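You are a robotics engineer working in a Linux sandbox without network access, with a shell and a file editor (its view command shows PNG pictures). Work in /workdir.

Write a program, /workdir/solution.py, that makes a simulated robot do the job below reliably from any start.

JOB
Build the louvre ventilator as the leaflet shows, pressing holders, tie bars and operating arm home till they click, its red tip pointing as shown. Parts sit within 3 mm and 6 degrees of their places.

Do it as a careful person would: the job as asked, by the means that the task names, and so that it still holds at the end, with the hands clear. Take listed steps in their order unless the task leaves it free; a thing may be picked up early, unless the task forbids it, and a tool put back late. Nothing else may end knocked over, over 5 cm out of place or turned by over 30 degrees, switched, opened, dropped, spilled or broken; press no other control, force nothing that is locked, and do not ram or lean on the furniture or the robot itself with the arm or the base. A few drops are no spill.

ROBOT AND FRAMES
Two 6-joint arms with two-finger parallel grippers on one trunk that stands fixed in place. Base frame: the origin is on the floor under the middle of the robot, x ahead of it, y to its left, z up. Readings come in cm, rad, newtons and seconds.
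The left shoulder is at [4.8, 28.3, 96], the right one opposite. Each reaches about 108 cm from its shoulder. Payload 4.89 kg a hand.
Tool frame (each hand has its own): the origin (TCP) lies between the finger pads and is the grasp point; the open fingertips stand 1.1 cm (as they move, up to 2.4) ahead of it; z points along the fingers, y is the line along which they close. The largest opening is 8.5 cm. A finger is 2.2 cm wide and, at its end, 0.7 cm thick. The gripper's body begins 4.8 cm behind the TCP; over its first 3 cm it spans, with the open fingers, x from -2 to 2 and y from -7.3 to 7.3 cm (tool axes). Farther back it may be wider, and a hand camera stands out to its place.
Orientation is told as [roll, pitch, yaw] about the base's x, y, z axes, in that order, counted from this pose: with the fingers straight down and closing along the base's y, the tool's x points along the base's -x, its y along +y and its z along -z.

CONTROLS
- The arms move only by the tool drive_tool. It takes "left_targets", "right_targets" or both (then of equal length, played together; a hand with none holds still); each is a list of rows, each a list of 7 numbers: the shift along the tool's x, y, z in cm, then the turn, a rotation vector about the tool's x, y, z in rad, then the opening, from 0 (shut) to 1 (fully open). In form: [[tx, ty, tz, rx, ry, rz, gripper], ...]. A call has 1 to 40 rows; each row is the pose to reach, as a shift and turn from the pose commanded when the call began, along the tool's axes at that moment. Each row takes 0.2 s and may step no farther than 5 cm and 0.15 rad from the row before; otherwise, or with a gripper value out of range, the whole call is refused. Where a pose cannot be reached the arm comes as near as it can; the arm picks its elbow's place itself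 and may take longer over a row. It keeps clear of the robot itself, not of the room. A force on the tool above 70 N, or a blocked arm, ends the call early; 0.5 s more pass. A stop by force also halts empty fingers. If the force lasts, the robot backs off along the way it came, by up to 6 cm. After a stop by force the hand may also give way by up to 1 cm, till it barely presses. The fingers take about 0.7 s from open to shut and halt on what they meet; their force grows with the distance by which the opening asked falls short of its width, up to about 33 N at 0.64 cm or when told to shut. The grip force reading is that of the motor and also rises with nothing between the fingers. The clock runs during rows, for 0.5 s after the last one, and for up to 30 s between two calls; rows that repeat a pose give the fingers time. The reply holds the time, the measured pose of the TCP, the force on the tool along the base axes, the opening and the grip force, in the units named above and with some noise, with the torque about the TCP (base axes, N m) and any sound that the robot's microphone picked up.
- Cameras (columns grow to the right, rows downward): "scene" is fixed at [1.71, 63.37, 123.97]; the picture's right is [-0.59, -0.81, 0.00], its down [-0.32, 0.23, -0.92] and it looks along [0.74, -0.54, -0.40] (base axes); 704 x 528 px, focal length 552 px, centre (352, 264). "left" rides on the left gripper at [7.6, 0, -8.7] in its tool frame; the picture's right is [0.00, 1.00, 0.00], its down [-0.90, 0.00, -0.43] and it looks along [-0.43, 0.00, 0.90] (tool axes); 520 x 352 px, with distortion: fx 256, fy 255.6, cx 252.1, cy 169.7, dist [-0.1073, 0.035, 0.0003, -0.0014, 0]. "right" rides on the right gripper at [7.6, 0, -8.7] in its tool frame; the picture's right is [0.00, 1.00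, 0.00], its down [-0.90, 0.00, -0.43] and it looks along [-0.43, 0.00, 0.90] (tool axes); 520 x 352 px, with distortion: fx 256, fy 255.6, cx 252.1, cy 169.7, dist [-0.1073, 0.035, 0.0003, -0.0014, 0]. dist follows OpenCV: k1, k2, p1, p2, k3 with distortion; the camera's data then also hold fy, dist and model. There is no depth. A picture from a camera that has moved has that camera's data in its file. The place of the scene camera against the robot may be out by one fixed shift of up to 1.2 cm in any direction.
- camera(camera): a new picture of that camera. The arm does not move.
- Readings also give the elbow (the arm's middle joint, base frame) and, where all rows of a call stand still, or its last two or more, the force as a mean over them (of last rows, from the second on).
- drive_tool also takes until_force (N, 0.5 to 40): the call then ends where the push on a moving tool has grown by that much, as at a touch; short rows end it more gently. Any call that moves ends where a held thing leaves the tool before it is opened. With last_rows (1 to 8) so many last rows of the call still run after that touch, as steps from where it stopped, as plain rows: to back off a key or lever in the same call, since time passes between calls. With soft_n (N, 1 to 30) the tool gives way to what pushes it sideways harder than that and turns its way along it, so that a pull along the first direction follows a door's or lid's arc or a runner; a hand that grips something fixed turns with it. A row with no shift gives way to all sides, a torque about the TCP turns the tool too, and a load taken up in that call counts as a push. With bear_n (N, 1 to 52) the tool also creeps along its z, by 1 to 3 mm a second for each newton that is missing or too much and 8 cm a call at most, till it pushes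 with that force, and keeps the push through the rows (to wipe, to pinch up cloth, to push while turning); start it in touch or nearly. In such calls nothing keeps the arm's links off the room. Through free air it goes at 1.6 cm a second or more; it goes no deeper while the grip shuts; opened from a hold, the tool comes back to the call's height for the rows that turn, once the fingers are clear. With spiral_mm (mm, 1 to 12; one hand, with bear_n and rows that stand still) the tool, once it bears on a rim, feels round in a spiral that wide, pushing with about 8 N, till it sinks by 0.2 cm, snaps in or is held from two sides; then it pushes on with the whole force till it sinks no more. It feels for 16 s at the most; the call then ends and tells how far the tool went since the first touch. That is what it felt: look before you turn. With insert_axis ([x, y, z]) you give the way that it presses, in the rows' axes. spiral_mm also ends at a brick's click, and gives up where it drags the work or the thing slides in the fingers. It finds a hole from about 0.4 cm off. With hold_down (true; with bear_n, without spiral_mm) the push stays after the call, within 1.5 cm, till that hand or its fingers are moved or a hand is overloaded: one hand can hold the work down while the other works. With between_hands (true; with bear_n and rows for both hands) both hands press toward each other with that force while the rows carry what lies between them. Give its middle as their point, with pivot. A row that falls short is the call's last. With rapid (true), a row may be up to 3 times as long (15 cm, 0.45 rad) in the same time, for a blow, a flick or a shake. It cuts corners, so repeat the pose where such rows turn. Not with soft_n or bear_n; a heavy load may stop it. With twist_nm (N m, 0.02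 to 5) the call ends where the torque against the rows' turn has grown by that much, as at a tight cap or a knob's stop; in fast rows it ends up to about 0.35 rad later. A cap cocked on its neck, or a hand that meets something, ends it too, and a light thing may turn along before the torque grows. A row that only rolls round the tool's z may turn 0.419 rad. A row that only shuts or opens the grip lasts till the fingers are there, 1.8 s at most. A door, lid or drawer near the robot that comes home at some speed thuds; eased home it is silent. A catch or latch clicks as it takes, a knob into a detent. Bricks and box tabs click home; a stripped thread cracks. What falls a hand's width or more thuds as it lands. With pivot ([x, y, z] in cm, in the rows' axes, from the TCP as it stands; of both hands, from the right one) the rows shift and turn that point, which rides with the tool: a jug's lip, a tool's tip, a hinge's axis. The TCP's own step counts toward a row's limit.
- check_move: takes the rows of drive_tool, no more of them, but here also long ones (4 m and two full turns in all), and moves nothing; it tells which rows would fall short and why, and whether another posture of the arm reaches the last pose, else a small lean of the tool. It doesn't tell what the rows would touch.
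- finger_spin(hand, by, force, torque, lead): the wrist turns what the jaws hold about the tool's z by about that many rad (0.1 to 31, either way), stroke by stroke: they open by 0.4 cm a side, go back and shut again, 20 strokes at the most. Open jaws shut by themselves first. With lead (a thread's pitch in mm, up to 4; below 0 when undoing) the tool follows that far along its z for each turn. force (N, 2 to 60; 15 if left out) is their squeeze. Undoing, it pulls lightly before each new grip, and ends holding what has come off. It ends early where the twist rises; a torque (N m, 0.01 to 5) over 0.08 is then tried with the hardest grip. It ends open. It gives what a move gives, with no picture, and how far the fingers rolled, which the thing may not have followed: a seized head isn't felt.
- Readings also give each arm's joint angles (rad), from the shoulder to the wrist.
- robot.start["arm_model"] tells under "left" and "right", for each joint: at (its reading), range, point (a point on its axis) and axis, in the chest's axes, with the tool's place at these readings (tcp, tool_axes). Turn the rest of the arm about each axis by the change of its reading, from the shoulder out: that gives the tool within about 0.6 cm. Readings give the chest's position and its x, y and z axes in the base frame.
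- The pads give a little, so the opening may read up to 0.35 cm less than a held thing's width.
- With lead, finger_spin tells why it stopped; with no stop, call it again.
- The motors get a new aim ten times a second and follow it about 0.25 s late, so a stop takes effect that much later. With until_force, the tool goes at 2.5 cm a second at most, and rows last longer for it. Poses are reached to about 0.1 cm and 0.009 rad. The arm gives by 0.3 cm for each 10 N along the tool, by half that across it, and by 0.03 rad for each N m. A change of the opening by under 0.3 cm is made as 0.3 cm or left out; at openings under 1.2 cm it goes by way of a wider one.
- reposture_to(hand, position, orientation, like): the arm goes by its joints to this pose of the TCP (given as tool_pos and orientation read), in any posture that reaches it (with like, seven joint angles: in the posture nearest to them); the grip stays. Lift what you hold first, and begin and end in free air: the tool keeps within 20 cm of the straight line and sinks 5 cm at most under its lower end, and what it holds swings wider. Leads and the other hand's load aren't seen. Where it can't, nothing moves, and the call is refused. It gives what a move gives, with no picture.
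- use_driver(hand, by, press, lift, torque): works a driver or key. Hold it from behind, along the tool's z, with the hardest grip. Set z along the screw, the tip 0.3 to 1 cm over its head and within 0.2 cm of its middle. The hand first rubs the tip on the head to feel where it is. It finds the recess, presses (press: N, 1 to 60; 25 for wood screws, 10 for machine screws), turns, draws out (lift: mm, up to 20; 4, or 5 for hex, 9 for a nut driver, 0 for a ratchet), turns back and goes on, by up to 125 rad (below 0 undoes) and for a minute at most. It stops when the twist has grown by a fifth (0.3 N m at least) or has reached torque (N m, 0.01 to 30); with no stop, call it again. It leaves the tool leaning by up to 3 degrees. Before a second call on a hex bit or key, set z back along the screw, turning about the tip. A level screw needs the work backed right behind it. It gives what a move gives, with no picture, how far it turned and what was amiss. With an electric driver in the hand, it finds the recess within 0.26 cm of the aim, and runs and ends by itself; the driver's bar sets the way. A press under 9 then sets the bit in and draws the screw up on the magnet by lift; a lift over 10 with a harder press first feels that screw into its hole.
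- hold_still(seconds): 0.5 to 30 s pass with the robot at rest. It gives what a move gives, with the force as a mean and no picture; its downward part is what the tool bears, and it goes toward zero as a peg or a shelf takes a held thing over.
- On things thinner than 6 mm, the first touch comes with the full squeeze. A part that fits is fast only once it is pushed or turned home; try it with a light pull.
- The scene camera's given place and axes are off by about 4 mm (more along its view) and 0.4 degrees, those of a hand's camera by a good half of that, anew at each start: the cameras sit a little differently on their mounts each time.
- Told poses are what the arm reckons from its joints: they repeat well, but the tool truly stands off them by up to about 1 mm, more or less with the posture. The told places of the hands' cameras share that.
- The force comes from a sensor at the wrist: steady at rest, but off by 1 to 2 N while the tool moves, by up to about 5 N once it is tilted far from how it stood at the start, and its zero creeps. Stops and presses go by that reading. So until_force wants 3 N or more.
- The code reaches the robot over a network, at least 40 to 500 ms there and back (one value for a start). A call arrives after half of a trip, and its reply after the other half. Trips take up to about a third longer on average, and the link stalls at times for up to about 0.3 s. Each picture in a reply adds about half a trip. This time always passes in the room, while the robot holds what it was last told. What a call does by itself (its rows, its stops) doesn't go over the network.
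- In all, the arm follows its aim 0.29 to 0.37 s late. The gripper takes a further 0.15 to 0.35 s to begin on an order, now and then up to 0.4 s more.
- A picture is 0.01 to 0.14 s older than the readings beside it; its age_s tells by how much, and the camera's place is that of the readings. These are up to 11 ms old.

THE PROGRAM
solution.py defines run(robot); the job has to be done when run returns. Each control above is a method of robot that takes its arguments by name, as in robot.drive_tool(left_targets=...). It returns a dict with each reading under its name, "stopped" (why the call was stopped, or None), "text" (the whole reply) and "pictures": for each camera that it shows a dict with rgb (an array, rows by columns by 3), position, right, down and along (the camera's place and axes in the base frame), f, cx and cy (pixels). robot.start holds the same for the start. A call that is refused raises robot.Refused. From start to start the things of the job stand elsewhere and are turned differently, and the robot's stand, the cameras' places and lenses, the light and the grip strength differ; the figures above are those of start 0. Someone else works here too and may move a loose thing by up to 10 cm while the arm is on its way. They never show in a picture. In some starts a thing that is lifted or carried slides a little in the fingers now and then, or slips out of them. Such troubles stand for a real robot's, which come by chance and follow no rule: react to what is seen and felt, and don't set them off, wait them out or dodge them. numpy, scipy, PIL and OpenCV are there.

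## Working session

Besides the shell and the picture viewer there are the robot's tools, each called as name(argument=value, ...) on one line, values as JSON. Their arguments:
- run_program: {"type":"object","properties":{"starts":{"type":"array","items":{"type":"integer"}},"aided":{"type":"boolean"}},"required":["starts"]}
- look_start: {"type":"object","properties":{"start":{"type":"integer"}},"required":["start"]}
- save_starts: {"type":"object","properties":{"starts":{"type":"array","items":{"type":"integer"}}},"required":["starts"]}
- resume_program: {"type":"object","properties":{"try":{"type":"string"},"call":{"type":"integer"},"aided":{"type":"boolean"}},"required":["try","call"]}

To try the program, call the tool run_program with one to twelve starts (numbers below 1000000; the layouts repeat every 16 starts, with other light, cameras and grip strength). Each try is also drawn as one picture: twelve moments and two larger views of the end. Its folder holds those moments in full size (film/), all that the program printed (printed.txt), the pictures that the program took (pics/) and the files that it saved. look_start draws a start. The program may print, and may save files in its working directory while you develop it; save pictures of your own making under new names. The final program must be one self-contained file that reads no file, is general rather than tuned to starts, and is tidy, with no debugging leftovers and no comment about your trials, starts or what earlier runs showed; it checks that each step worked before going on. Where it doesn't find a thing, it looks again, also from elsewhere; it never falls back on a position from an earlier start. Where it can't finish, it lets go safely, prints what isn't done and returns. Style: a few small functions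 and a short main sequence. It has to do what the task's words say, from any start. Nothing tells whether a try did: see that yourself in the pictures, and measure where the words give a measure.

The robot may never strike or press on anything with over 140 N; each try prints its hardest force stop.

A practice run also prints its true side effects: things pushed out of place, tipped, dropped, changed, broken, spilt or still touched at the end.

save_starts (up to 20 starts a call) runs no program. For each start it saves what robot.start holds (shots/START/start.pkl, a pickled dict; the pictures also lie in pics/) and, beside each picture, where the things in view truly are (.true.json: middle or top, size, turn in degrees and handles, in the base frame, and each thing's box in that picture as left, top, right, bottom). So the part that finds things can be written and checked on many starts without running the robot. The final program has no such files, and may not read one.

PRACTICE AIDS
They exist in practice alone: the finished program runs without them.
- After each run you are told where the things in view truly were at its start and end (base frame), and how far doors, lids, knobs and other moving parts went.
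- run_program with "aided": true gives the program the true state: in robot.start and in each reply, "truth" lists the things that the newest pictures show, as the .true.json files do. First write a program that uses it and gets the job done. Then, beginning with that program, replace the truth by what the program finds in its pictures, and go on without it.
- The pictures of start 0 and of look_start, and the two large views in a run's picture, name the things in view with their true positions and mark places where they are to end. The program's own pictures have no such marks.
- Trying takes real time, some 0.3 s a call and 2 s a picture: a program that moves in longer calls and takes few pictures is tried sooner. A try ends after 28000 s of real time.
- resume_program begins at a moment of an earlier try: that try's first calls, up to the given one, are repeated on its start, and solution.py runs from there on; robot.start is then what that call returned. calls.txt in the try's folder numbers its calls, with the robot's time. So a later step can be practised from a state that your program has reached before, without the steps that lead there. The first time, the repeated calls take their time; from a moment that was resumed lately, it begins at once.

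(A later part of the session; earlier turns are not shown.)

View /workdir/view/a.png

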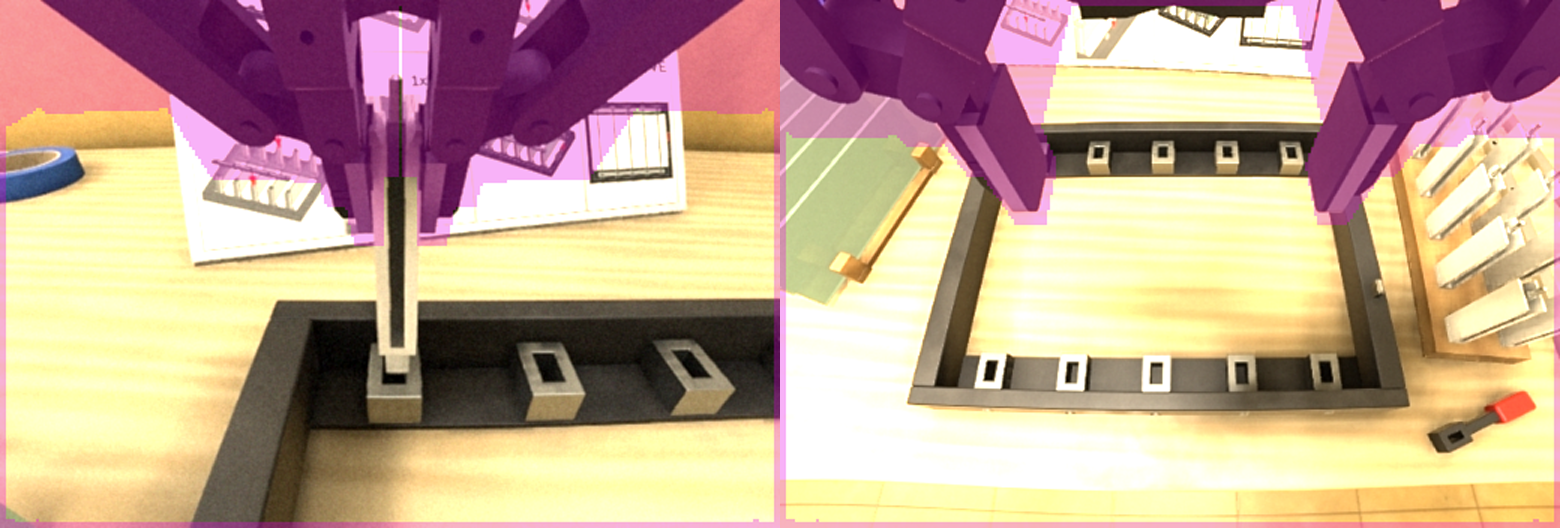

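```bash
cd /workdir; ls; ls dev src; cat dev/build.sh; cat src/1_shapes.py
```

```text
dev
pics
runs
shots
solution.py
src
start0
view
dev:
__pycache__
base.py
build.sh
calL0.pkl
chroma.py
core.py
data
fit_frame.py
fit_frame2.py
fit_frame3.py
fit_more.py
fit_rest.py
fit_slat.py
frame0.pkl
frame1.pkl
frame2.pkl
frame3.pkl
frames.pkl
geo.py
mock.py
pr.sh
show.py
survey.py
t1.py
t2.py
t3.py
t4.py
t5.py
tools.py

src:
1_shapes.py
2_vision.py
3_arms.py
4_bench.py
5_work.py
#!/bin/bash
cd /workdir; cat src/[0-9]_*.py > dev/core.py
"""Builds the louvre ventilator: holders, slats, tie bars and operating arm, in the leaflet's order.

Every thing is a known set of boxes. It is found by matching the edges of those boxes to the
pictures of the hand cameras, and it is looked at again just before it is taken or fitted.
Lengths are in cm, angles in rad, forces in N; a pose is a 4 x 4 matrix in the base frame.
"""
import collections
import functools
import itertools

import cv2
import numpy as np
from numpy.linalg import inv, norm
from scipy import ndimage, optimize
from scipy.spatial.transform import Rotation

TABLE = 74.0
PITCH = 6.7          # from socket to socket along a row
ROW = 11.3           # from the middle of the frame to a row of sockets
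FULL_OPENING = 8.5


# ---------------------------------------------------------------- poses

def pose(position=(0, 0, 0), turn=(0, 0, 0)):
    matrix = np.eye(4)
    matrix[:3, :3] = Rotation.from_rotvec(turn).as_matrix()
    matrix[:3, 3] = position
    return matrix


def shift(x=0.0, y=0.0, z=0.0):
    return pose((x, y, z))


def roll(angle):
    return pose(turn=(angle, 0, 0))


def pitch(angle):
    return pose(turn=(0, angle, 0))


def yaw(angle):
    return pose(turn=(0, 0, angle))


def carry(matrix, points):
    return np.asarray(points, float) @ matrix[:3, :3].T + matrix[:3, 3]


def turn_of(matrix):
    return Rotation.from_matrix(matrix[:3, :3]).as_rotvec()


def unit(vectors):
    return vectors / (norm(vectors, axis=-1, keepdims=True) + 1e-12)


# ---------------------------------------------------------------- shapes

def box(half_x, half_y, bottom, top, x=0.0, y=0.0):
    return [(x - half_x, y - half_y, bottom), (x + half_x, y + half_y, top)]


def tube(outer, inner, bottom, top, x=0.0, y=0.0):
    """Four walls round an upright rectangular hole; outer and inner are half sizes."""
    thick, middle = np.subtract(outer, inner) / 2, np.add(outer, inner) / 2
    return [wall for side in (1, -1) for wall in (
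        box(thick[0], outer[1], bottom, top, x + side * middle[0], y),
        box(inner[0], thick[1], bottom, top, x, y + side * middle[1]))]


class Shape:
    """A solid made of boxes, with points along its edges and on the faces that show its paint."""

    def __init__(self, name, boxes, paints=(), holes=()):
        self.name, self.paints = name, paints
        self.low, self.high = np.array(boxes, float).transpose(1, 0, 2)
        edges = [edge for corners in zip(self.low, self.high) for edge in self.box_edges(*corners)]
        points, tangents = (np.vstack(column) for column in zip(*edges))
        corner = self.is_corner(points, tangents)
        rims = [self.hole_edge(*hole) for hole in holes]
        self.points = np.vstack([points[corner]] + [rim[0] for rim in rims])
        self.tangents = np.vstack([tangents[corner]] + [rim[1] for rim in rims])

    @staticmethod
    def box_edges(low, high):
        for axis, *ends in itertools.product(range(3), (low, high), (low, high)):
            length = high[axis] - low[axis]
            count = int(3.5 * np.sqrt(length)) + 1
            points = np.empty((count, 3))
            points[:, axis] = low[axis] + length * (np.arange(count) + 0.8) / (count + 0.6)
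            for other, end in zip(((axis + 1) % 3, (axis + 2) % 3), ends):
                points[:, other] = end[other]
            yield points, np.tile(np.eye(3)[axis], (count, 1))

    @staticmethod
    def hole_edge(middle, radius):
        angles = np.linspace(0, 2 * np.pi, 12, endpoint=False)
        outward = np.c_[np.cos(angles), np.sin(angles), 0 * angles]
        return middle + radius * outward, np.cross((0, 0, 1), outward)

    def is_corner(self, points, tangents):
        """Tells true edges from seams: one or three of the four quarters round them are solid."""
        first, second = np.roll(tangents, 1, 1), np.roll(tangents, 2, 1)
        solid = sum(self.distances(points + 0.01 * (a * first + b * second)) == 0
                    for a, b in itertools.product((1, -1), repeat=2))
        return solid % 2 == 1

    def distances(self, points):
        beyond = np.maximum(self.low - points[:, None], points[:, None] - self.high)
        return norm(np.maximum(beyond, 0), axis=2).min(1)


SOCKETS = [(row * ROW, k * PITCH) for row in (1, -1) for k in (2, 1, 0, -1, -2)]
TAB = (-5.0, -18.0)

FRAME = Shape('frame', [
    *tube((14.27, 18.97), (12.92, 17.03), 0, 3.55),
    *(box(1.61, 17.03, 0, 0.3, x=side * 11.31) for side in (1, -1)),
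    *(wall for place in SOCKETS for wall in tube((1.49, 1.11), (0.84, 0.48), 0.3, 2.2, *place)),
    box(0.6, 0.25, 3.55, 4.8, *TAB)], paints=[('dark', 0), ('dark', 1), ('dark', 2), ('dark', 3)])
HOLDER = Shape('holder', [
    box(0.8, 0.45, 0, 1.6), box(1.1, 0.69, 1.6, 2.0), box(0.2, 0.25, 2.0, 9.9),
    box(1.1, 0.22, 2.0, 9.9, y=0.47), box(1.1, 0.22, 2.0, 9.9, y=-0.47), box(0.17, 0.17, 9.9, 11.0)],
    paints=[('grey', 3), ('grey', 4)])
SLAT = Shape('slat', [box(11.0, 0.2, 0, 7.6)], paints=[('green', 0)])
BAR = Shape('tie bar', [box(15.0, 0.7, 0, 1.0)], paints=[('grey', 0)],
            holes=[((k * PITCH, 0, z), 0.25) for k in range(-2, 3) for z in (0.0, 1.0)])
LEVER = Shape('operating arm', [
    box(1.6, 0.68, 0, 1.4, x=6.3), box(1.76, 0.36, 0.3, 1.1, x=2.94),
    *tube((1.18, 0.79), (0.68, 0.31), 0, 1.5)], paints=[('red', 0), ('dark', 1), ('dark', 3)])
BLOCK = Shape('block', [box(12.0, 4.2, 0, 2.1)], paints=[('brown', 0)])
RACK = Shape('rack', [box(0.9, 9.45, 0, 2.9, x=side * 7.0) for side in (1, -1)])


def fingertip(opening):
    """How far the fingertips stand ahead of the TCP."""
    return np.sqrt(5.75 ** 2 - (opening / 2 - 0.57) ** 2) - 3.3


@functools.lru_cache(maxsize=None)
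def gripper_shape(opening):
    tip, half = fingertip(opening), opening / 2
    fingers = [link for side in (1, -1) for link in (
        box(1.1, 0.37, tip - 3.75, tip, y=side * (half + 0.37)),
        box(0.8, 0.6, tip - 3.75, tip - 1.9, y=side * (half + 0.8)),
        box(1.4, 0.9, tip - 4.15, tip - 3.75, y=side * (half + 0.9)),
        box(1.4, 1.25, tip - 4.6, tip - 4.15, y=side * (half + 1.25)),
        box(1.95, 1.9 + half / 8, tip - 6.6, tip - 4.6, y=side * (half * 0.875 + 1.5)),
        box(1.95, 2.0 + half / 8, -9.5, tip - 6.6, y=side * (half * 0.125 + 4.3)))]
    return Shape('gripper', [*fingers, box(3.6, 3.9, -19.0, -7.0), box(2.0, 1.8, -11.5, -7.6, x=7.9)])


class Thing:
    """A shape somewhere in the room; it moves with its base (a thing or a hand), if it has one."""

    def __init__(self, shape, where, base=None):
        self.shape = shape
        self.put(where, base)

    def put(self, where, base):
        self.base = base
        self.local = where if base is None else inv(base.pose) @ where

    @property
    def pose(self):
        return self.local if self.base is None else self.base.pose @ self.local

    @property
    def outline(self):
        return carry(self.pose, self.shape.points)

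    @property
    def middle(self):
        return carry(self.pose, (self.shape.low.min(0) + self.shape.high.max(0)) / 2)

    def distance(self, points, limit):
        """The least distance from the points to this thing, or the limit if that is less."""
        points = carry(inv(self.pose), points)
        low, high = self.shape.low.min(0) - limit, self.shape.high.max(0) + limit
        points = points[((points > low) & (points < high)).all(1)]
        return min(limit, self.shape.distances(points).min()) if len(points) else limit

    def gap(self, other, limit):
        return min(self.distance(other.outline, limit), other.distance(self.outline, limit))

    def hides(self, points, eye, margin=-0.01):
        """Which of the points this thing, grown by the margin, hides from the eye."""
        back = inv(self.pose)
        points = carry(back, points)
        sight = (carry(back, eye) - points + 1e-9)[:, None]
        first = (self.shape.low - margin - points[:, None]) / sight
        second = (self.shape.high + margin - points[:, None]) / sight
        enter, leave = np.minimum(first, second).max(2), np.maximum(first, second).min(2)
        before_lens = 1 - 2.5 / norm(sight, axis=2)
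        return (np.minimum(leave, before_lens) > np.maximum(enter, 0)).any(1)
```

```bash
cd /workdir; cat src/2_vision.py
```

```text
# ---------------------------------------------------------------- vision

FINE = 0.25          # pixels between the samples across an edge
CELL = 0.35          # cm between the places that a search tries
WORK_AREA = (50.0, 122.0, -72.0, 66.0)

# Where each paint begins and is full, in log brightness, red-green and green-blue against the table.
PAINTS = {'dark': (0, -0.45, -0.85), 'grey': (2, -0.03, -0.12), 'green': (1, -0.08, -0.16),
          'brown': (1, 0.02, 0.08), 'red': (1, 0.35, 0.7)}


class Picture:
    """One picture of a hand camera, with the grippers as they stood when it was taken."""

    def __init__(self, data, arm, grippers):
        self.arm, self.grippers = arm, grippers
        self.rgb = np.asarray(data['rgb'], np.float32)
        self.focal = np.array([data['f'], data.get('fy', data['f'])])
        self.centre = np.array([data['cx'], data['cy']])
        self.lens = np.array(data.get('dist', np.zeros(5)), float)
        axes = np.array([data['right'], data['down'], data['along']], float).T
        self.told = pose(data['position'], Rotation.from_matrix(axes).as_rotvec())
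        self.channels = self.rgb @ np.float32([[0.33, 0.8, 0], [0.34, -0.8, 0.8], [0.33, 0, -0.8]])
        grain = np.median(norm(np.diff(self.channels, axis=1), axis=2))
        self.faint = max(2.5, 0.9 * grain)

    @property
    def pose(self):
        return self.told @ self.arm.mount

    def project(self, points, mount=None):
        camera = self.pose if mount is None else self.told @ mount
        seen = carry(inv(camera), points)
        x, y = (np.clip(seen[..., k] / np.maximum(seen[..., 2], 0.5), -1.6, 1.6) for k in (0, 1))
        k1, k2, p1, p2, k3 = self.lens
        square = x * x + y * y
        radial = 1 + square * (k1 + square * (k2 + square * k3))
        return self.centre + self.focal * np.stack([
            x * radial + 2 * p1 * x * y + p2 * (square + 2 * x * x),
            y * radial + 2 * p2 * x * y + p1 * (square + 2 * y * y)], -1)

    def shows(self, points, things=()):
        """Which of the points lie in the picture, hidden neither by a gripper nor by the things."""
        pixels, eye = self.project(points), self.pose[:3, 3]
        shown = ((pixels > 4) & (pixels < np.array(self.rgb.shape[1::-1]) - 5)).all(1)
        shown &= (points - eye) @ self.pose[:3, 2] > 3
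        for thing in (*self.grippers, *things):
            shown[shown] = ~thing.hides(points[shown], eye, 0.1 if thing in self.grippers else -0.01)
        return shown

    def edge_strength(self, pixels, normals, reach):
        """Offsets along each normal, and how clearly an edge peaks at each of them (0 to 1)."""
        offsets = FINE * np.arange(-round(reach / FINE) - 3, round(reach / FINE) + 4)
        lines = pixels[:, None] + offsets[:, None] * normals[:, None]
        along = normals[:, None, ::-1] * (1, -1)
        values = sum(sample(self.channels, lines + k * along, cv2.INTER_CUBIC) for k in (-1, 0, 1)) / 3
        slope = norm(values[:, 4:] - values[:, :-4], axis=2)
        before, here, after = slope[:, :-2], slope[:, 1:-1], slope[:, 2:]
        peak = (here >= before) & (here > after)
        vertex = 0.5 * (before - after) / np.minimum(before - 2 * here + after, -1e-6)
        return offsets[3:-3] + FINE * vertex * peak, peak * here ** 2 / (here ** 2 + (2 * self.faint) ** 2)

    def tints(self):
        """Log brightness, red-green and green-blue of each pixel, less those of the table."""
        red, green, blue = np.log(cv2.GaussianBlur(self.rgb, (0, 0), 0.7) + 6).transpose(2, 0, 1)
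        tints = np.dstack([(red + green + blue) / 3, red - green, green - blue])
        table = grid((62, 105, -55, 55), 1.5, TABLE).reshape(-1, 3)
        table = table[self.shows(table)]
        on_table = sample(tints, self.project(table)[None])[0] if len(table) > 50 else tints.reshape(-1, 3)
        return tints - np.median(on_table[on_table[:, 0] >= np.median(on_table[:, 0])], axis=0)

    def paint(self, name):
        channel, none, full = PAINTS[name]
        amount = np.clip((self.tints[..., channel] - none) / (full - none), 0, 1)
        return amount if name in ('dark', 'red') else amount * (1 - self.paint('dark'))


def sample(image, pixels, method=cv2.INTER_LINEAR):
    return cv2.remap(image, pixels.astype(np.float32), None, method, borderMode=cv2.BORDER_REPLICATE)


def grid(area, step, height):
    x, y = np.meshgrid(np.arange(area[0], area[1], step), np.arange(area[2], area[3], step), indexing='ij')
    return np.dstack([x, y, np.full_like(x, height, float)])


class Fit:
    """The pose near a thing's present one at which its edges best match the pictures.

    spread tells how far it may be off along and about its own axes, or those of the pose axes
    (0: not at all); members are the things that move with it, scene those that may hide it.
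    support (0 to 1) tells how well the edges match, count how many points on them are in view.
    """

    def __init__(self, thing, pictures, scene, spread, members=(), axes=None):
        self.start = thing.pose if axes is None else axes
        self.pose = thing.pose
        self.free = np.flatnonzero(spread)
        self.spread = np.array(spread, float)[self.free]
        self.values = np.zeros(len(self.free))
        self.views = [view for view in (self.view(picture, [thing, *members], scene) for picture in pictures)
                      if len(view[1]) >= 6]
        self.count = sum(len(points) for _, points, _ in self.views)
        self.support = self.weakest = 0.0
        if self.count:
            self.pivot = np.vstack([points for _, points, _ in self.views]).mean(0) * (axes is None)
            self.sweep()
            for reach in (2.0, 1.3, 1.0):
                self.refine(reach)
            self.pose = self.pose_at(self.values) @ inv(self.start) @ self.pose

    def view(self, picture, things, scene):
        """The edge points that the picture shows and their directions, in the axes of the fit."""
        points = np.vstack([thing.outline for thing in things])
        tangents = np.vstack([thing.shape.tangents @ thing.pose[:3, :3].T for thing in things])
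        end_on = np.abs((unit(points - picture.pose[:3, 3]) * tangents).sum(1)) > 0.96
        shown = picture.shows(points, {*things, *scene}) & ~end_on
        return picture, carry(inv(self.start), points[shown]), tangents[shown] @ self.start[:3, :3]

    def pose_at(self, values):
        full = np.zeros(6)
        full[self.free] = values
        return self.start @ pose(self.pivot + full[:3], full[3:]) @ pose(-self.pivot)

    def across_edges(self):
        """For each picture: the points' pixels, their normals, and their travel per free value."""
        here = self.pose_at(self.values)
        for picture, points, tangents in self.views:
            pixels = picture.project(carry(here, points))
            along = unit(picture.project(carry(here, points + 0.02 * tangents)) - pixels)
            normals = along[:, ::-1] * (1, -1)
            travel = [((picture.project(carry(self.pose_at(self.values + step), points)) - pixels) * normals).sum(1)
                      for step in 1e-4 * np.eye(len(self.free))]
            yield picture, pixels, normals, np.array(travel).T / 1e-4

    def sweep(self):
        """Tries a whole grid of the three values that can move the edges the farthest."""
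        views = list(self.across_edges())
        travel = np.vstack([view[3] for view in views])
        spans = np.percentile(np.abs(travel), 85, axis=0) * self.spread
        swept = np.argsort(-spans)[:3]
        steps = np.clip(np.ceil(spans[swept] / 0.9), 1, 14).astype(int)
        tries = np.array(list(itertools.product(*(np.linspace(-1, 1, 2 * n + 1) for n in steps))))
        reach = min(45, np.ceil(spans[swept].sum()) + 2)
        strength = np.vstack([picture.edge_strength(pixels, normals, reach)[1] for picture, pixels, normals, _ in views])
        some = np.random.default_rng(0).permutation(len(travel))[:600]
        width = max(1.3, 1.4 * (spans[swept] / steps).max()) / FINE
        hill = (np.arange(-int(width), int(width) + 1) / width) ** 2
        strength = ndimage.grey_dilation(strength[some], structure=-hill[None]).astype(np.float32)
        strength[:, [0, -1]] = strength.mean()
        moves = (tries * self.spread[swept] / FINE).astype(np.float32) @ travel[some][:, swept].T.astype(np.float32)
        columns = np.clip(moves + strength.shape[1] / 2, 0, strength.shape[1] - 1).astype(np.int16)
        scores = strength[np.arange(len(some)), columns].mean(1) - 0.015 * (tries ** 2).sum(1)
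        self.values[swept] = tries[scores.argmax()] * self.spread[swept]

    def refine(self, reach):
        """Pairs each point with the clearest edge within reach and solves for the free values."""
        self.matches, rows = [], []
        for (picture, pixels, normals, travel), view in zip(self.across_edges(), self.views):
            offsets, strength = picture.edge_strength(pixels, normals, 1.5 * reach)
            best = np.arange(len(pixels)), (strength * np.exp(-0.5 * (offsets / reach) ** 2)).argmax(1)
            self.matches.append((picture, view[1], pixels + offsets[best][:, None] * normals, normals, strength[best]))
            rows.append(np.c_[travel, offsets[best], strength[best]])
        travel, offsets, strength = np.split(np.vstack(rows), [-2, -1], axis=1)
        step, prior = np.zeros((len(self.free), 1)), np.diag(4 / self.spread ** 2)
        for _ in range(6):
            weighted = travel * strength / (1 + ((offsets - travel @ step) / (0.4 * reach)) ** 2)
            step = np.linalg.solve(weighted.T @ travel + prior, weighted.T @ offsets - prior @ self.values[:, None])
        self.values = self.values + step[:, 0]
        matched = strength * np.exp(-0.5 * ((offsets - travel @ step) / 0.6) ** 2)
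        telling = np.abs(travel) + 0.02 * np.abs(travel).mean(0) + 1e-9
        self.support = float(matched.mean())
        self.weakest = float(((matched * telling).sum(0) / telling.sum(0)).min())


def calibrate(arm, frame, pictures, scene):
    """Finds how the camera truly sits on the hand from its views of the frame; places the frame."""
    fits = [Fit(frame, [picture], scene, (1.2, 1.2, 0.4, 0.012, 0.012, 0.03)) for picture in pictures]
    matches = [fit.matches[0] for fit in fits if fit.count > 150 and fit.support > 0.3]

    def placed(values):
        return frame.pose @ pose((*values[:2], 0), (0, 0, values[2])), pose(values[3:6], values[6:])

    def misses(values):
        where, mount = placed(values)
        return np.concatenate([((picture.project(carry(where, points), mount) - pixels) * normals).sum(1) * strength
                               for picture, points, pixels, normals, strength in matches]
                              + [values[3:] / np.repeat((1.0, 0.02), 3)])

    if len(matches) < 3:
        return False
    where, arm.mount = placed(optimize.least_squares(misses, np.zeros(9), loss='cauchy', f_scale=0.4, x_scale='jac').x)
    frame.put(where, None)
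    return True


def plan_view(pictures, area, height, layer):
    """A layer of the pictures as seen from straight above at that height, averaged over them."""
    places = grid(area, CELL, height)
    total, weight = 0, 0.3
    for picture in pictures:
        few = places[::4, ::4]
        shown = picture.shows(few.reshape(-1, 3)).reshape(few.shape[:2])
        shown = ndimage.binary_erosion(shown, border_value=1).repeat(4, 0).repeat(4, 1)
        shown = shown[:places.shape[0], :places.shape[1]] * (45 / norm(places - picture.pose[:3, 3], axis=2)) ** 2
        total, weight = total + shown * layer(picture, picture.project(places)), weight + shown
    return total / weight


def edge_layer(picture, pixels):
    """Edges as complex numbers: twice the angle of their normal, and their clearness as size."""
    above = sample(cv2.GaussianBlur(picture.channels, (0, 0), 0.6), pixels)
    slope = (np.gradient(above, axis=0) + 1j * np.gradient(above, axis=1))
    edges = (slope ** 2).sum(2) / ((np.abs(slope) ** 2).sum(2) + (2.5 * picture.faint) ** 2)
    return ndimage.gaussian_filter(edges, 0.6)


def paint_map(pictures, area, height, name):
    """Where a paint shows at that height; wide stretches of grey are paper, not parts."""
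    amount = plan_view(pictures, area, height, lambda picture, pixels: sample(picture.paint(name), pixels))
    return amount - ndimage.grey_opening(ndimage.gaussian_filter(amount, 1), 11).clip(0, amount) * (name == 'grey')


def probes(things):
    """Places about the base frame's origin where the things show an edge or a paint from above."""
    edges, paints = {}, {}
    for thing in things:
        shape, outline = thing.shape, thing.outline
        tangents = np.abs(shape.tangents @ thing.pose[:3, :3].T)
        upper = ~thing.hides(outline + (0, 0, 0.05), thing.middle + (0, 0, 1e4), 0.02)
        upper &= tangents[:, :2].max(1) > 0.99
        for point, tangent in zip(outline[upper], tangents[upper]):
            edges.setdefault((round(2 * point[2]) / 2, -1 if tangent[0] > 0.5 else 1), []).append(point[:2])
        for paint, index in shape.paints:
            low, high = np.sort(carry(thing.pose, [shape.low[index], shape.high[index]]), axis=0)
            inset = np.minimum(0.5, 0.4 * (high - low))
            sides = np.linspace(low + inset, high - inset, 4)
            paints.setdefault((round(2 * high[2]) / 2, paint), []).extend(itertools.product(*sides.T[:2]))
    most = max(len(points) for points in edges.values())
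    return {key: points[::1 + most // 50] for key, points in edges.items() if len(points) > 0.2 * most}, {
        key: points[::1 + len(points) // 110 * 2] for key, points in paints.items()}


def summed(layer, places, heading):
    """For every cell, the sum of the layer over the places about it, turned by the heading."""
    cells = np.rint(np.array(places) @ yaw(heading)[:2, :2].T / CELL).astype(int)
    rim = np.abs(cells).max()
    padded, total = np.pad(layer.astype(np.float32), rim), np.zeros(layer.shape, np.float32)
    for row, column in cells + rim:
        total += padded[row:row + layer.shape[0], column:column + layer.shape[1]]
    return total


def search(thing, members, pictures, area, rest, count):
    """The likeliest poses in the area for the thing, lying on the table in its rest pose."""
    before = thing.pose, thing.base
    thing.put(shift(z=TABLE) @ rest, None)
    edges, paints = probes([thing, *members])
    radius = norm(np.vstack([part.outline for part in (thing, *members)])[:, :2], axis=1).max()
    thing.put(*before)
    edge_maps = {height: plan_view(pictures, area, height, edge_layer) for height in {key[0] for key in edges}}
    paint_maps = {key: paint_map(pictures, area, *key) for key in paints}
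    whole_turn = thing.shape in (LEVER, HOLDER)
    headings = np.arange(0, np.pi * (1 + whole_turn), min(0.12, 0.55 / radius))
    best = chosen = 0
    for heading in headings:
        edge = sum(summed(sign * (edge_maps[height] * np.exp(-2j * heading)).real, places, heading)
                   for (height, sign), places in edges.items()) / sum(map(len, edges.values()))
        paint = [summed(paint_maps[key], places, heading) / len(places) for key, places in paints.items()]
        score = (0.1 + np.maximum(edge, 0)) * np.prod(paint, axis=0)
        best, chosen = np.maximum(best, score), np.where(score > best, heading, chosen)
    peaks = np.argwhere((best == ndimage.maximum_filter(best, 9)) & (best > 0.002))
    peaks = sorted(map(tuple, peaks), key=lambda cell: -best[cell])[:count]
    places = grid(area, CELL, TABLE)
    return [shift(*places[cell]) @ yaw(chosen[cell]) @ rest for cell in peaks]
```

```bash
cd /workdir; cat src/3_arms.py src/4_bench.py
```

```text
# ---------------------------------------------------------------- arms

DOWN = pitch(np.pi)                      # fingers straight down, camera on the robot's side
CAMERA = shift(7.6, 0, -8.7) @ pitch(-0.4453)
REACH = 80.6                             # shoulder to wrist, a little short of the stretched arm
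ROLL_LIMIT = 2.98
LINK_RADII = np.array([4.5, 7.5, 3.0, 5.5, 7.0, 7.0, 7.0, 6.0, 6.0, 6.0, 7.5, 7.5])


class Trouble(Exception):
    """A step did not work."""


class Moved(Trouble):
    """A thing is no longer where it was."""

    def __init__(self, thing):
        super().__init__(f'the {thing.shape.name} is not where it was')
        self.thing = thing


def between(start, goal, fraction):
    step = inv(start) @ goal
    return start @ pose(fraction * step[:3, 3], fraction * turn_of(step))


def subdivided(start, poses, stride=4.0):
    """The way from start through the poses, in steps that one row may take."""
    way = []
    for goal in poses:
        step = inv(start) @ goal
        count = int(max(norm(step[:3, 3]) / stride, norm(turn_of(step)) / 0.125)) + 1
        way += [between(start, goal, k / count) for k in range(1, count + 1)]
        start = goal
    return way


def sweep(start, goal, long_way):
    """Poses from start to goal that turn about the vertical, so that what is held stays upright."""
    relative = goal @ inv(start)
    *_, z, w = Rotation.from_matrix(relative[:3, :3]).as_quat(canonical=True)
    spin = 2 * np.arctan2(z, w)
    rest = turn_of(yaw(-spin) @ relative)
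    spin -= long_way * np.copysign(2 * np.pi, spin)
    offset = goal[:3, 3] - start[:3, 3]
    count = int(max(norm(offset) / 3.6, (abs(spin) + norm(rest)) / 0.115)) + 1
    return [pose(start[:3, 3] + t * offset) @ yaw(t * spin) @ pose(turn=t * rest) @ pose(turn=turn_of(start))
            for t in np.linspace(0, 1, count + 1)]


class Arm:
    """One arm: its readings, what it can reach, and its plain moves."""

    def __init__(self, robot, name):
        self.robot, self.name = robot, name
        self.side = 1 if name == 'left' else -1
        self.shoulder = np.add(robot.start['chest position'], (6.0, 42.0 * self.side, 0.0))
        self.parking = shift(52, 52 * self.side, 106) @ DOWN
        self.mount = np.eye(4)
        self.opening = FULL_OPENING
        self.part = None
        self.clicks = 0
        self.read(robot.start)

    def read(self, reply):
        turn = Rotation.from_euler('xyz', reply[f'{self.name}_orientation']).as_rotvec()
        self.pose = pose(reply[f'{self.name}_tool_pos'], turn) @ DOWN
        self.load = np.array([*reply[f'{self.name}_force'], *reply[f'{self.name}_moment']], float)
        self.width = reply[f'{self.name}_gripper_width']
        self.stopped = reply['stopped']
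        self.clicks += any(line.startswith('heard') and ('snap' in line or 'click' in line)
                           for line in reply['text'].splitlines())

    def gripper(self, tool=None, opening=None):
        opening = np.clip(self.width if opening is None else opening, 0, FULL_OPENING)
        return Thing(gripper_shape(round(float(opening), 1)), self.pose if tool is None else tool)

    def posture(self, tool):
        """For a pose of the tool: the reach to spare, the last joint's angle, and points on the arm."""
        tip, ahead = tool[:3, 3], tool[:3, 2]
        third = tip - 24.2 * ahead
        flat = (third - self.shoulder)[:2]
        swing = np.arctan2(flat[1], flat[0]) + self.side * np.arcsin(13.4 / max(norm(flat), 14))
        across = np.array([-np.sin(swing), np.cos(swing), 0])
        link = unit(np.cross(ahead, across))
        second = third - 10 * link
        first = second + 13.4 * self.side * across
        span, outward = norm(first - self.shoulder), unit(first - self.shoulder)
        along = (42.5 ** 2 - 39.2 ** 2 + span ** 2) / (2 * span)
        elbow = self.shoulder + along * outward + np.sqrt(max(42.5 ** 2 - along ** 2, 0)) * np.cross(outward, across)
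        points = np.array([tip, tip - 6 * ahead, (tool @ CAMERA)[:3, 3], tip - 15 * ahead, third, second,
                           *np.linspace(first, elbow, 5), elbow - 13.8 * self.side * across])
        return REACH - span, np.arctan2(tool[:3, 1] @ link, -tool[:3, 0] @ link), points

    def spare(self, tool):
        """The reach to spare at a pose; below zero if the arm or its last joint cannot get there."""
        spare, angle, _ = self.posture(tool)
        return min(spare, 20 * (ROLL_LIMIT - abs(angle)), 40 * (0.9 - abs(tool[1, 2])))

    def within_reach(self, tool):
        """The pose, drawn level toward the shoulder as far as needed to reach it."""
        for _ in range(3):
            inward = unit((self.shoulder - tool[:3, 3]) * (1, 1, 0))
            tool = pose(inward * 1.1 * max(0, 0.3 - self.posture(tool)[0])) @ tool
        return tool

    def gap(self, tool, other, other_tool=None):
        """The room between this arm, with its tool at that pose, and the other arm."""
        mine, theirs = self.posture(tool)[2], other.posture(other.pose if other_tool is None else other_tool)[2]
        return (norm(mine[:, None] - theirs, axis=2) - LINK_RADII[:, None] - LINK_RADII).min()

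    def drive(self, poses, hold=2, stride=4.0, **options):
        """Moves the tool through the poses and stays for some rows; false if it was stopped."""
        way = subdivided(self.pose, poses, stride)
        way += way[-1:] * hold
        while way:
            steps = [inv(self.pose) @ goal for goal in way[:40]]
            steps = list(itertools.takewhile(lambda step: norm(turn_of(step)) < 1.5, steps))
            rows = [[*map(float, (*step[:3, 3], *turn_of(step))), self.opening / FULL_OPENING] for step in steps]
            self.read(self.robot.drive_tool(**{f'{self.name}_targets': rows}, **options))
            if self.stopped:
                return False
            way = subdivided(self.pose, way[len(steps):], stride + 0.5)
        return True

    def settle(self, goal, points=((0, 0, 0),), tolerance=0.05, tries=4):
        """Moves to the goal, and again until the points (in the tool's axes) are as near as asked."""
        for _ in range(tries):
            if not self.drive([goal]):
                raise Trouble(f'the {self.name} arm was stopped: {self.stopped}')
            if norm((carry(self.pose, points) - carry(goal, points)) * (1, 1, 0.4), axis=1).max() < tolerance:
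                return

    def set_opening(self, opening):
        self.opening = opening
        self.drive([self.pose])

    def rise(self, height):
        """Straight up as far as the arm reaches, then drawn in toward the shoulder."""
        return self.drive([self.within_reach(shift(z=z) @ self.pose) for z in np.linspace(0, height, 4)[1:]], stride=2.5)


# ---------------------------------------------------------------- the bench

ABOVE_ALL = TABLE + 13.0                 # a little over the tallest part
ON_TABLE = (0.8, 0.8, 0, 0, 0, 0.05)     # how far a thing may be off where it was last seen


class Bench:
    """Both arms and everything known to be on the table."""

    def __init__(self, robot):
        self.robot = robot
        self.arms = [Arm(robot, 'left'), Arm(robot, 'right')]
        self.things = []
        self.frame = Thing(FRAME, np.eye(4))
        self.far_limit = np.inf

    def other(self, arm):
        return self.arms[arm is self.arms[0]]

    def members(self, thing):
        return [member for member in self.things if member.base is thing]

    # moving

    def clearance(self, arm, tool, opening=None, things=None, limit=1.5):
        """The room between the arm at that pose, with what it holds, and the things and the table."""
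        moving = [arm.gripper(tool, opening)]
        if arm.part:
            moving.append(Thing(arm.part.shape, tool @ arm.part.local))
        wrist = arm.posture(tool)[2][4:8]
        lowest = min(wrist[:, 2].min() - 7, *(thing.outline[:, 2].min() for thing in moving))
        room = min(limit, lowest - TABLE + 0.45)
        if lowest < ABOVE_ALL + 0.2:
            for thing in self.things if things is None else things:
                if thing is not arm.part:
                    room = min(room, thing.distance(wrist, limit + 7) - 7, *(thing.gap(body, limit) for body in moving))
        return room

    def drawn_back(self, arm, tool):
        """The pose, drawn toward the robot so that it is in reach and keeps off the leaflet."""
        points = np.vstack([arm.gripper(tool).outline, *([carry(tool @ arm.part.local, arm.part.shape.points)]
                                                         if arm.part else [])])
        excess = (points[:, 0] - self.far_limit - 0.3 * (points[:, 2] - ABOVE_ALL)).max()
        return arm.within_reach(shift(x=-max(0, excess)) @ tool)

    def route(self, arm, goal):
        """Poses that lead to the goal clear of all things."""
        needed = min(0.8, self.clearance(arm, arm.pose) - 0.1, self.clearance(arm, goal) - 0.1)
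        for lift, long_way in itertools.product((0, 4, 9, 15), (False, True)):
            middle = [self.drawn_back(arm, shift(z=lift) @ tool) for tool in sweep(arm.pose, goal, long_way)]
            way = subdivided(arm.pose, [*middle, goal])
            angles = np.array([arm.posture(tool)[1] for tool in (arm.pose, *way)])
            if np.abs(np.diff(angles)).max() < 1 and all(self.clearance(arm, tool) >= needed for tool in way):
                return way
        raise Trouble(f'no clear way for the {arm.name} arm')

    def travel(self, arm, goal):
        """Takes the tool to a pose above the things; the other arm first makes way if need be."""
        way, other = self.route(arm, goal), self.other(arm)
        if min(arm.gap(tool, other) for tool in way) < 2.5:
            self.park(other)
        if not arm.drive(way):
            raise Trouble(f'the {arm.name} arm was stopped: {arm.stopped}')

    def park(self, arm):
        if not arm.drive(self.route(arm, arm.parking)):
            raise Trouble(f'the {arm.name} arm was stopped: {arm.stopped}')

    # looking

    def picture(self, arm):
        data = self.robot.camera(camera=arm.name)['pictures'][arm.name]
        return Picture(data, arm, [hand.gripper() for hand in self.arms])

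    def picture_from(self, arm, tool):
        if not arm.part:
            arm.opening = FULL_OPENING
        self.travel(arm, arm.within_reach(tool))
        return self.picture(arm)

    def overview(self, back=0.0):
        """Pictures of the whole table from high up."""
        return [self.picture_from(arm, shift(x - back, y * arm.side, 110) @ DOWN) for arm in self.arms
                for x, y in ((60, 44), (80, 42), (78, 14), (60, 14))]

    def views_of(self, point, headings):
        """Pictures of a place on the table from several sides, by the arm that is nearer to it."""
        arm = self.arms[int(point[1] < self.frame.middle[1])]
        views = [self.drawn_back(arm, looking_at((*point[:2], TABLE + 3), 34, heading, 0.15)) for heading in headings]
        return [self.picture_from(arm, tool) for tool in views]

    def locate(self, thing, pictures, area=WORK_AREA, rests=(np.eye(4),)):
        """Searches the area for a thing that lies on the table; true if it is there for certain."""
        members = self.members(thing)
        scene = [other for other in self.things if other is not thing and other not in members]
        before, fits = (thing.pose, thing.base), []
        for rest in rests:
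            candidates = search(thing, members, pictures, area, rest, 40)
            free = (where for where in candidates if not overlaps(Thing(thing.shape, where), scene))
            for where in itertools.islice(free, 6):
                thing.put(where, None)
                length = np.ptp(thing.outline, axis=0).max()
                spread = (0.8 + 1.7 * (thing.shape in (BAR, RACK)), 0.8, 0, 0, 0, 1.2 / length)
                fits.append(Fit(thing, pictures, scene, spread, members, axes=where @ inv(rest)))
        best = max(fits, key=lambda fit: fit.support * (fit.count > 40), default=None)
        found = best is not None and best.count > 40 and best.support > SURE[thing.shape]
        thing.put(*((best.pose, None) if found else before))
        if found and thing not in self.things:
            self.things.append(thing)
        return found

    def look_for(self, thing, pictures=(), near=None):
        """Finds a thing in the pictures, else in new ones from about where it was, else anywhere."""
        if pictures and self.locate(thing, pictures):
            return
        if near is not None:
            half = 14 + np.ptp(thing.shape.points, axis=0).max() / 2
            area = (near[0] - half, near[0] + half, near[1] - half, near[1] + half)
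            if self.locate(thing, self.views_of(near, (-0.7, 0, 0.7)), area):
                return
        if not any(self.locate(thing, self.overview(back)) for back in (0, 7)):
            raise Trouble(f'cannot find the {thing.shape.name}')

    def confirm(self, thing, pictures, spread=ON_TABLE, members=()):
        """Corrects where a thing is if the pictures show it about there; false if they do not."""
        fit = Fit(thing, pictures, self.things, spread, members)
        there = fit.count > 25 and fit.weakest > SURE[thing.shape] - 0.12
        if there:
            thing.put(fit.pose, thing.base)
        return there

    def post_watcher(self, arm, part, tools):
        """Sets the other hand where it best sees the part from the side; false if there is no room."""
        watcher, options = self.other(arm), []
        hiding = [thing for thing in self.things if thing is not arm.part] + [part, arm.gripper(tools[-1])]
        for aside, tilt, distance in itertools.product((0, 0.4, 0.8, -0.4), (0.45, 0.65), (25, 30, 36, 44)):
            tool = looking_at(part.middle + (0, 0, 2.5), distance, arm.side * (np.pi / 2 - aside), tilt)
            if watcher.spare(tool) > 0 and min(watcher.gap(tool, arm, at) for at in tools) > 3.5:
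                hidden = np.any([thing.hides(part.outline, (tool @ CAMERA)[:3, 3]) for thing in hiding], axis=0)
                options.append(((~hidden).mean() * np.cos(0.7 * aside) / distance ** 0.7, tool))
        for _, tool in sorted(options, key=lambda option: -option[0]):
            if self.clearance(watcher, tool) >= 1.2:
                way = self.route(watcher, tool)
                if min(watcher.gap(step, arm) for step in way) > 2:
                    return watcher.drive(way)
        return False

    def look_at_work(self, arm, watched):
        """Pictures of the work by this hand and the watching one, both tied to the frame."""
        pictures = [self.picture(arm)]
        if not self.confirm(self.frame, pictures):
            raise Moved(self.frame)
        if watched:
            side = self.picture(self.other(arm))
            fit = Fit(self.frame, [side], self.things, (0.3, 0.3, 0.15, 0.002, 0.002, 0.004))
            if fit.count > 100 and fit.support > SURE[FRAME]:
                side.told = self.frame.pose @ inv(fit.pose) @ side.told
            pictures.append(side)
        return pictures

    def survey(self):
        """Finds the frame, calibrates both hand cameras on it, and finds all the parts."""
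        for arm in self.arms:
            arm.rise(110 - arm.pose[2, 3])
        pictures = self.overview()
        self.look_for(self.frame, pictures)
        self.frame.put(self.frame.pose @ yaw(np.pi * (self.frame.pose[0, 0] < 0)), None)
        self.far_limit = self.frame.middle[0] + 19
        for arm in self.arms:
            self.calibrate_camera(arm)
        block, rack = Thing(BLOCK, np.eye(4)), Thing(RACK, np.eye(4))
        stock = [(block, [Thing(HOLDER, shift(5.0 * k, 2.3 * side, 0.5), block) for k in range(-2, 3) for side in (1, -1)]),
                 (rack, [Thing(SLAT, shift(0, 4.0 * k, 0.8), rack) for k in range(-2, 3)]),
                 *((Thing(shape, np.eye(4)), []) for shape in (LEVER, BAR, BAR))]
        for thing, members in stock:
            self.things += members
            self.look_for(thing, pictures)

    def calibrate_camera(self, arm):
        views = ((-3, 34, 0, 0), (-4, 30, -1.3, 0), (-6, 29, 0, -0.3), (-6, 29, 1.2, 0), (3, 31, 0, 0.45))
        for _ in range(3):
            pictures = [self.picture_from(arm, looking_at(self.frame.middle + (x, 0, 0), distance, heading * arm.side, tilt))
                        for x, distance, heading, tilt in views]
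            if calibrate(arm, self.frame, pictures, self.things):
                return
            self.look_for(self.frame, pictures, self.frame.middle)
        raise Trouble(f'cannot calibrate the {arm.name} camera')


SURE = {FRAME: 0.42, BLOCK: 0.42, RACK: 0.5, BAR: 0.58, LEVER: 0.52, HOLDER: 0.45, SLAT: 0.45}


def looking_at(point, distance, heading, tilt):
    """The pose of a tool, turned and tilted forward so, whose camera has the point in its middle."""
    return pose(point) @ yaw(heading) @ pitch(-tilt) @ DOWN @ pose(turn=turn_of(CAMERA)) @ shift(z=-distance) @ inv(CAMERA)


def overlaps(thing, others):
    """Whether the thing stands in any of the others."""
    core = (thing.shape.low + thing.shape.high) / 2 + np.linspace(-0.45, 0.45, 25)[:, None, None] * (
        thing.shape.high - thing.shape.low)
    return any(other.distance(carry(thing.pose, core.reshape(-1, 3)), 0.1) == 0 for other in others)
```

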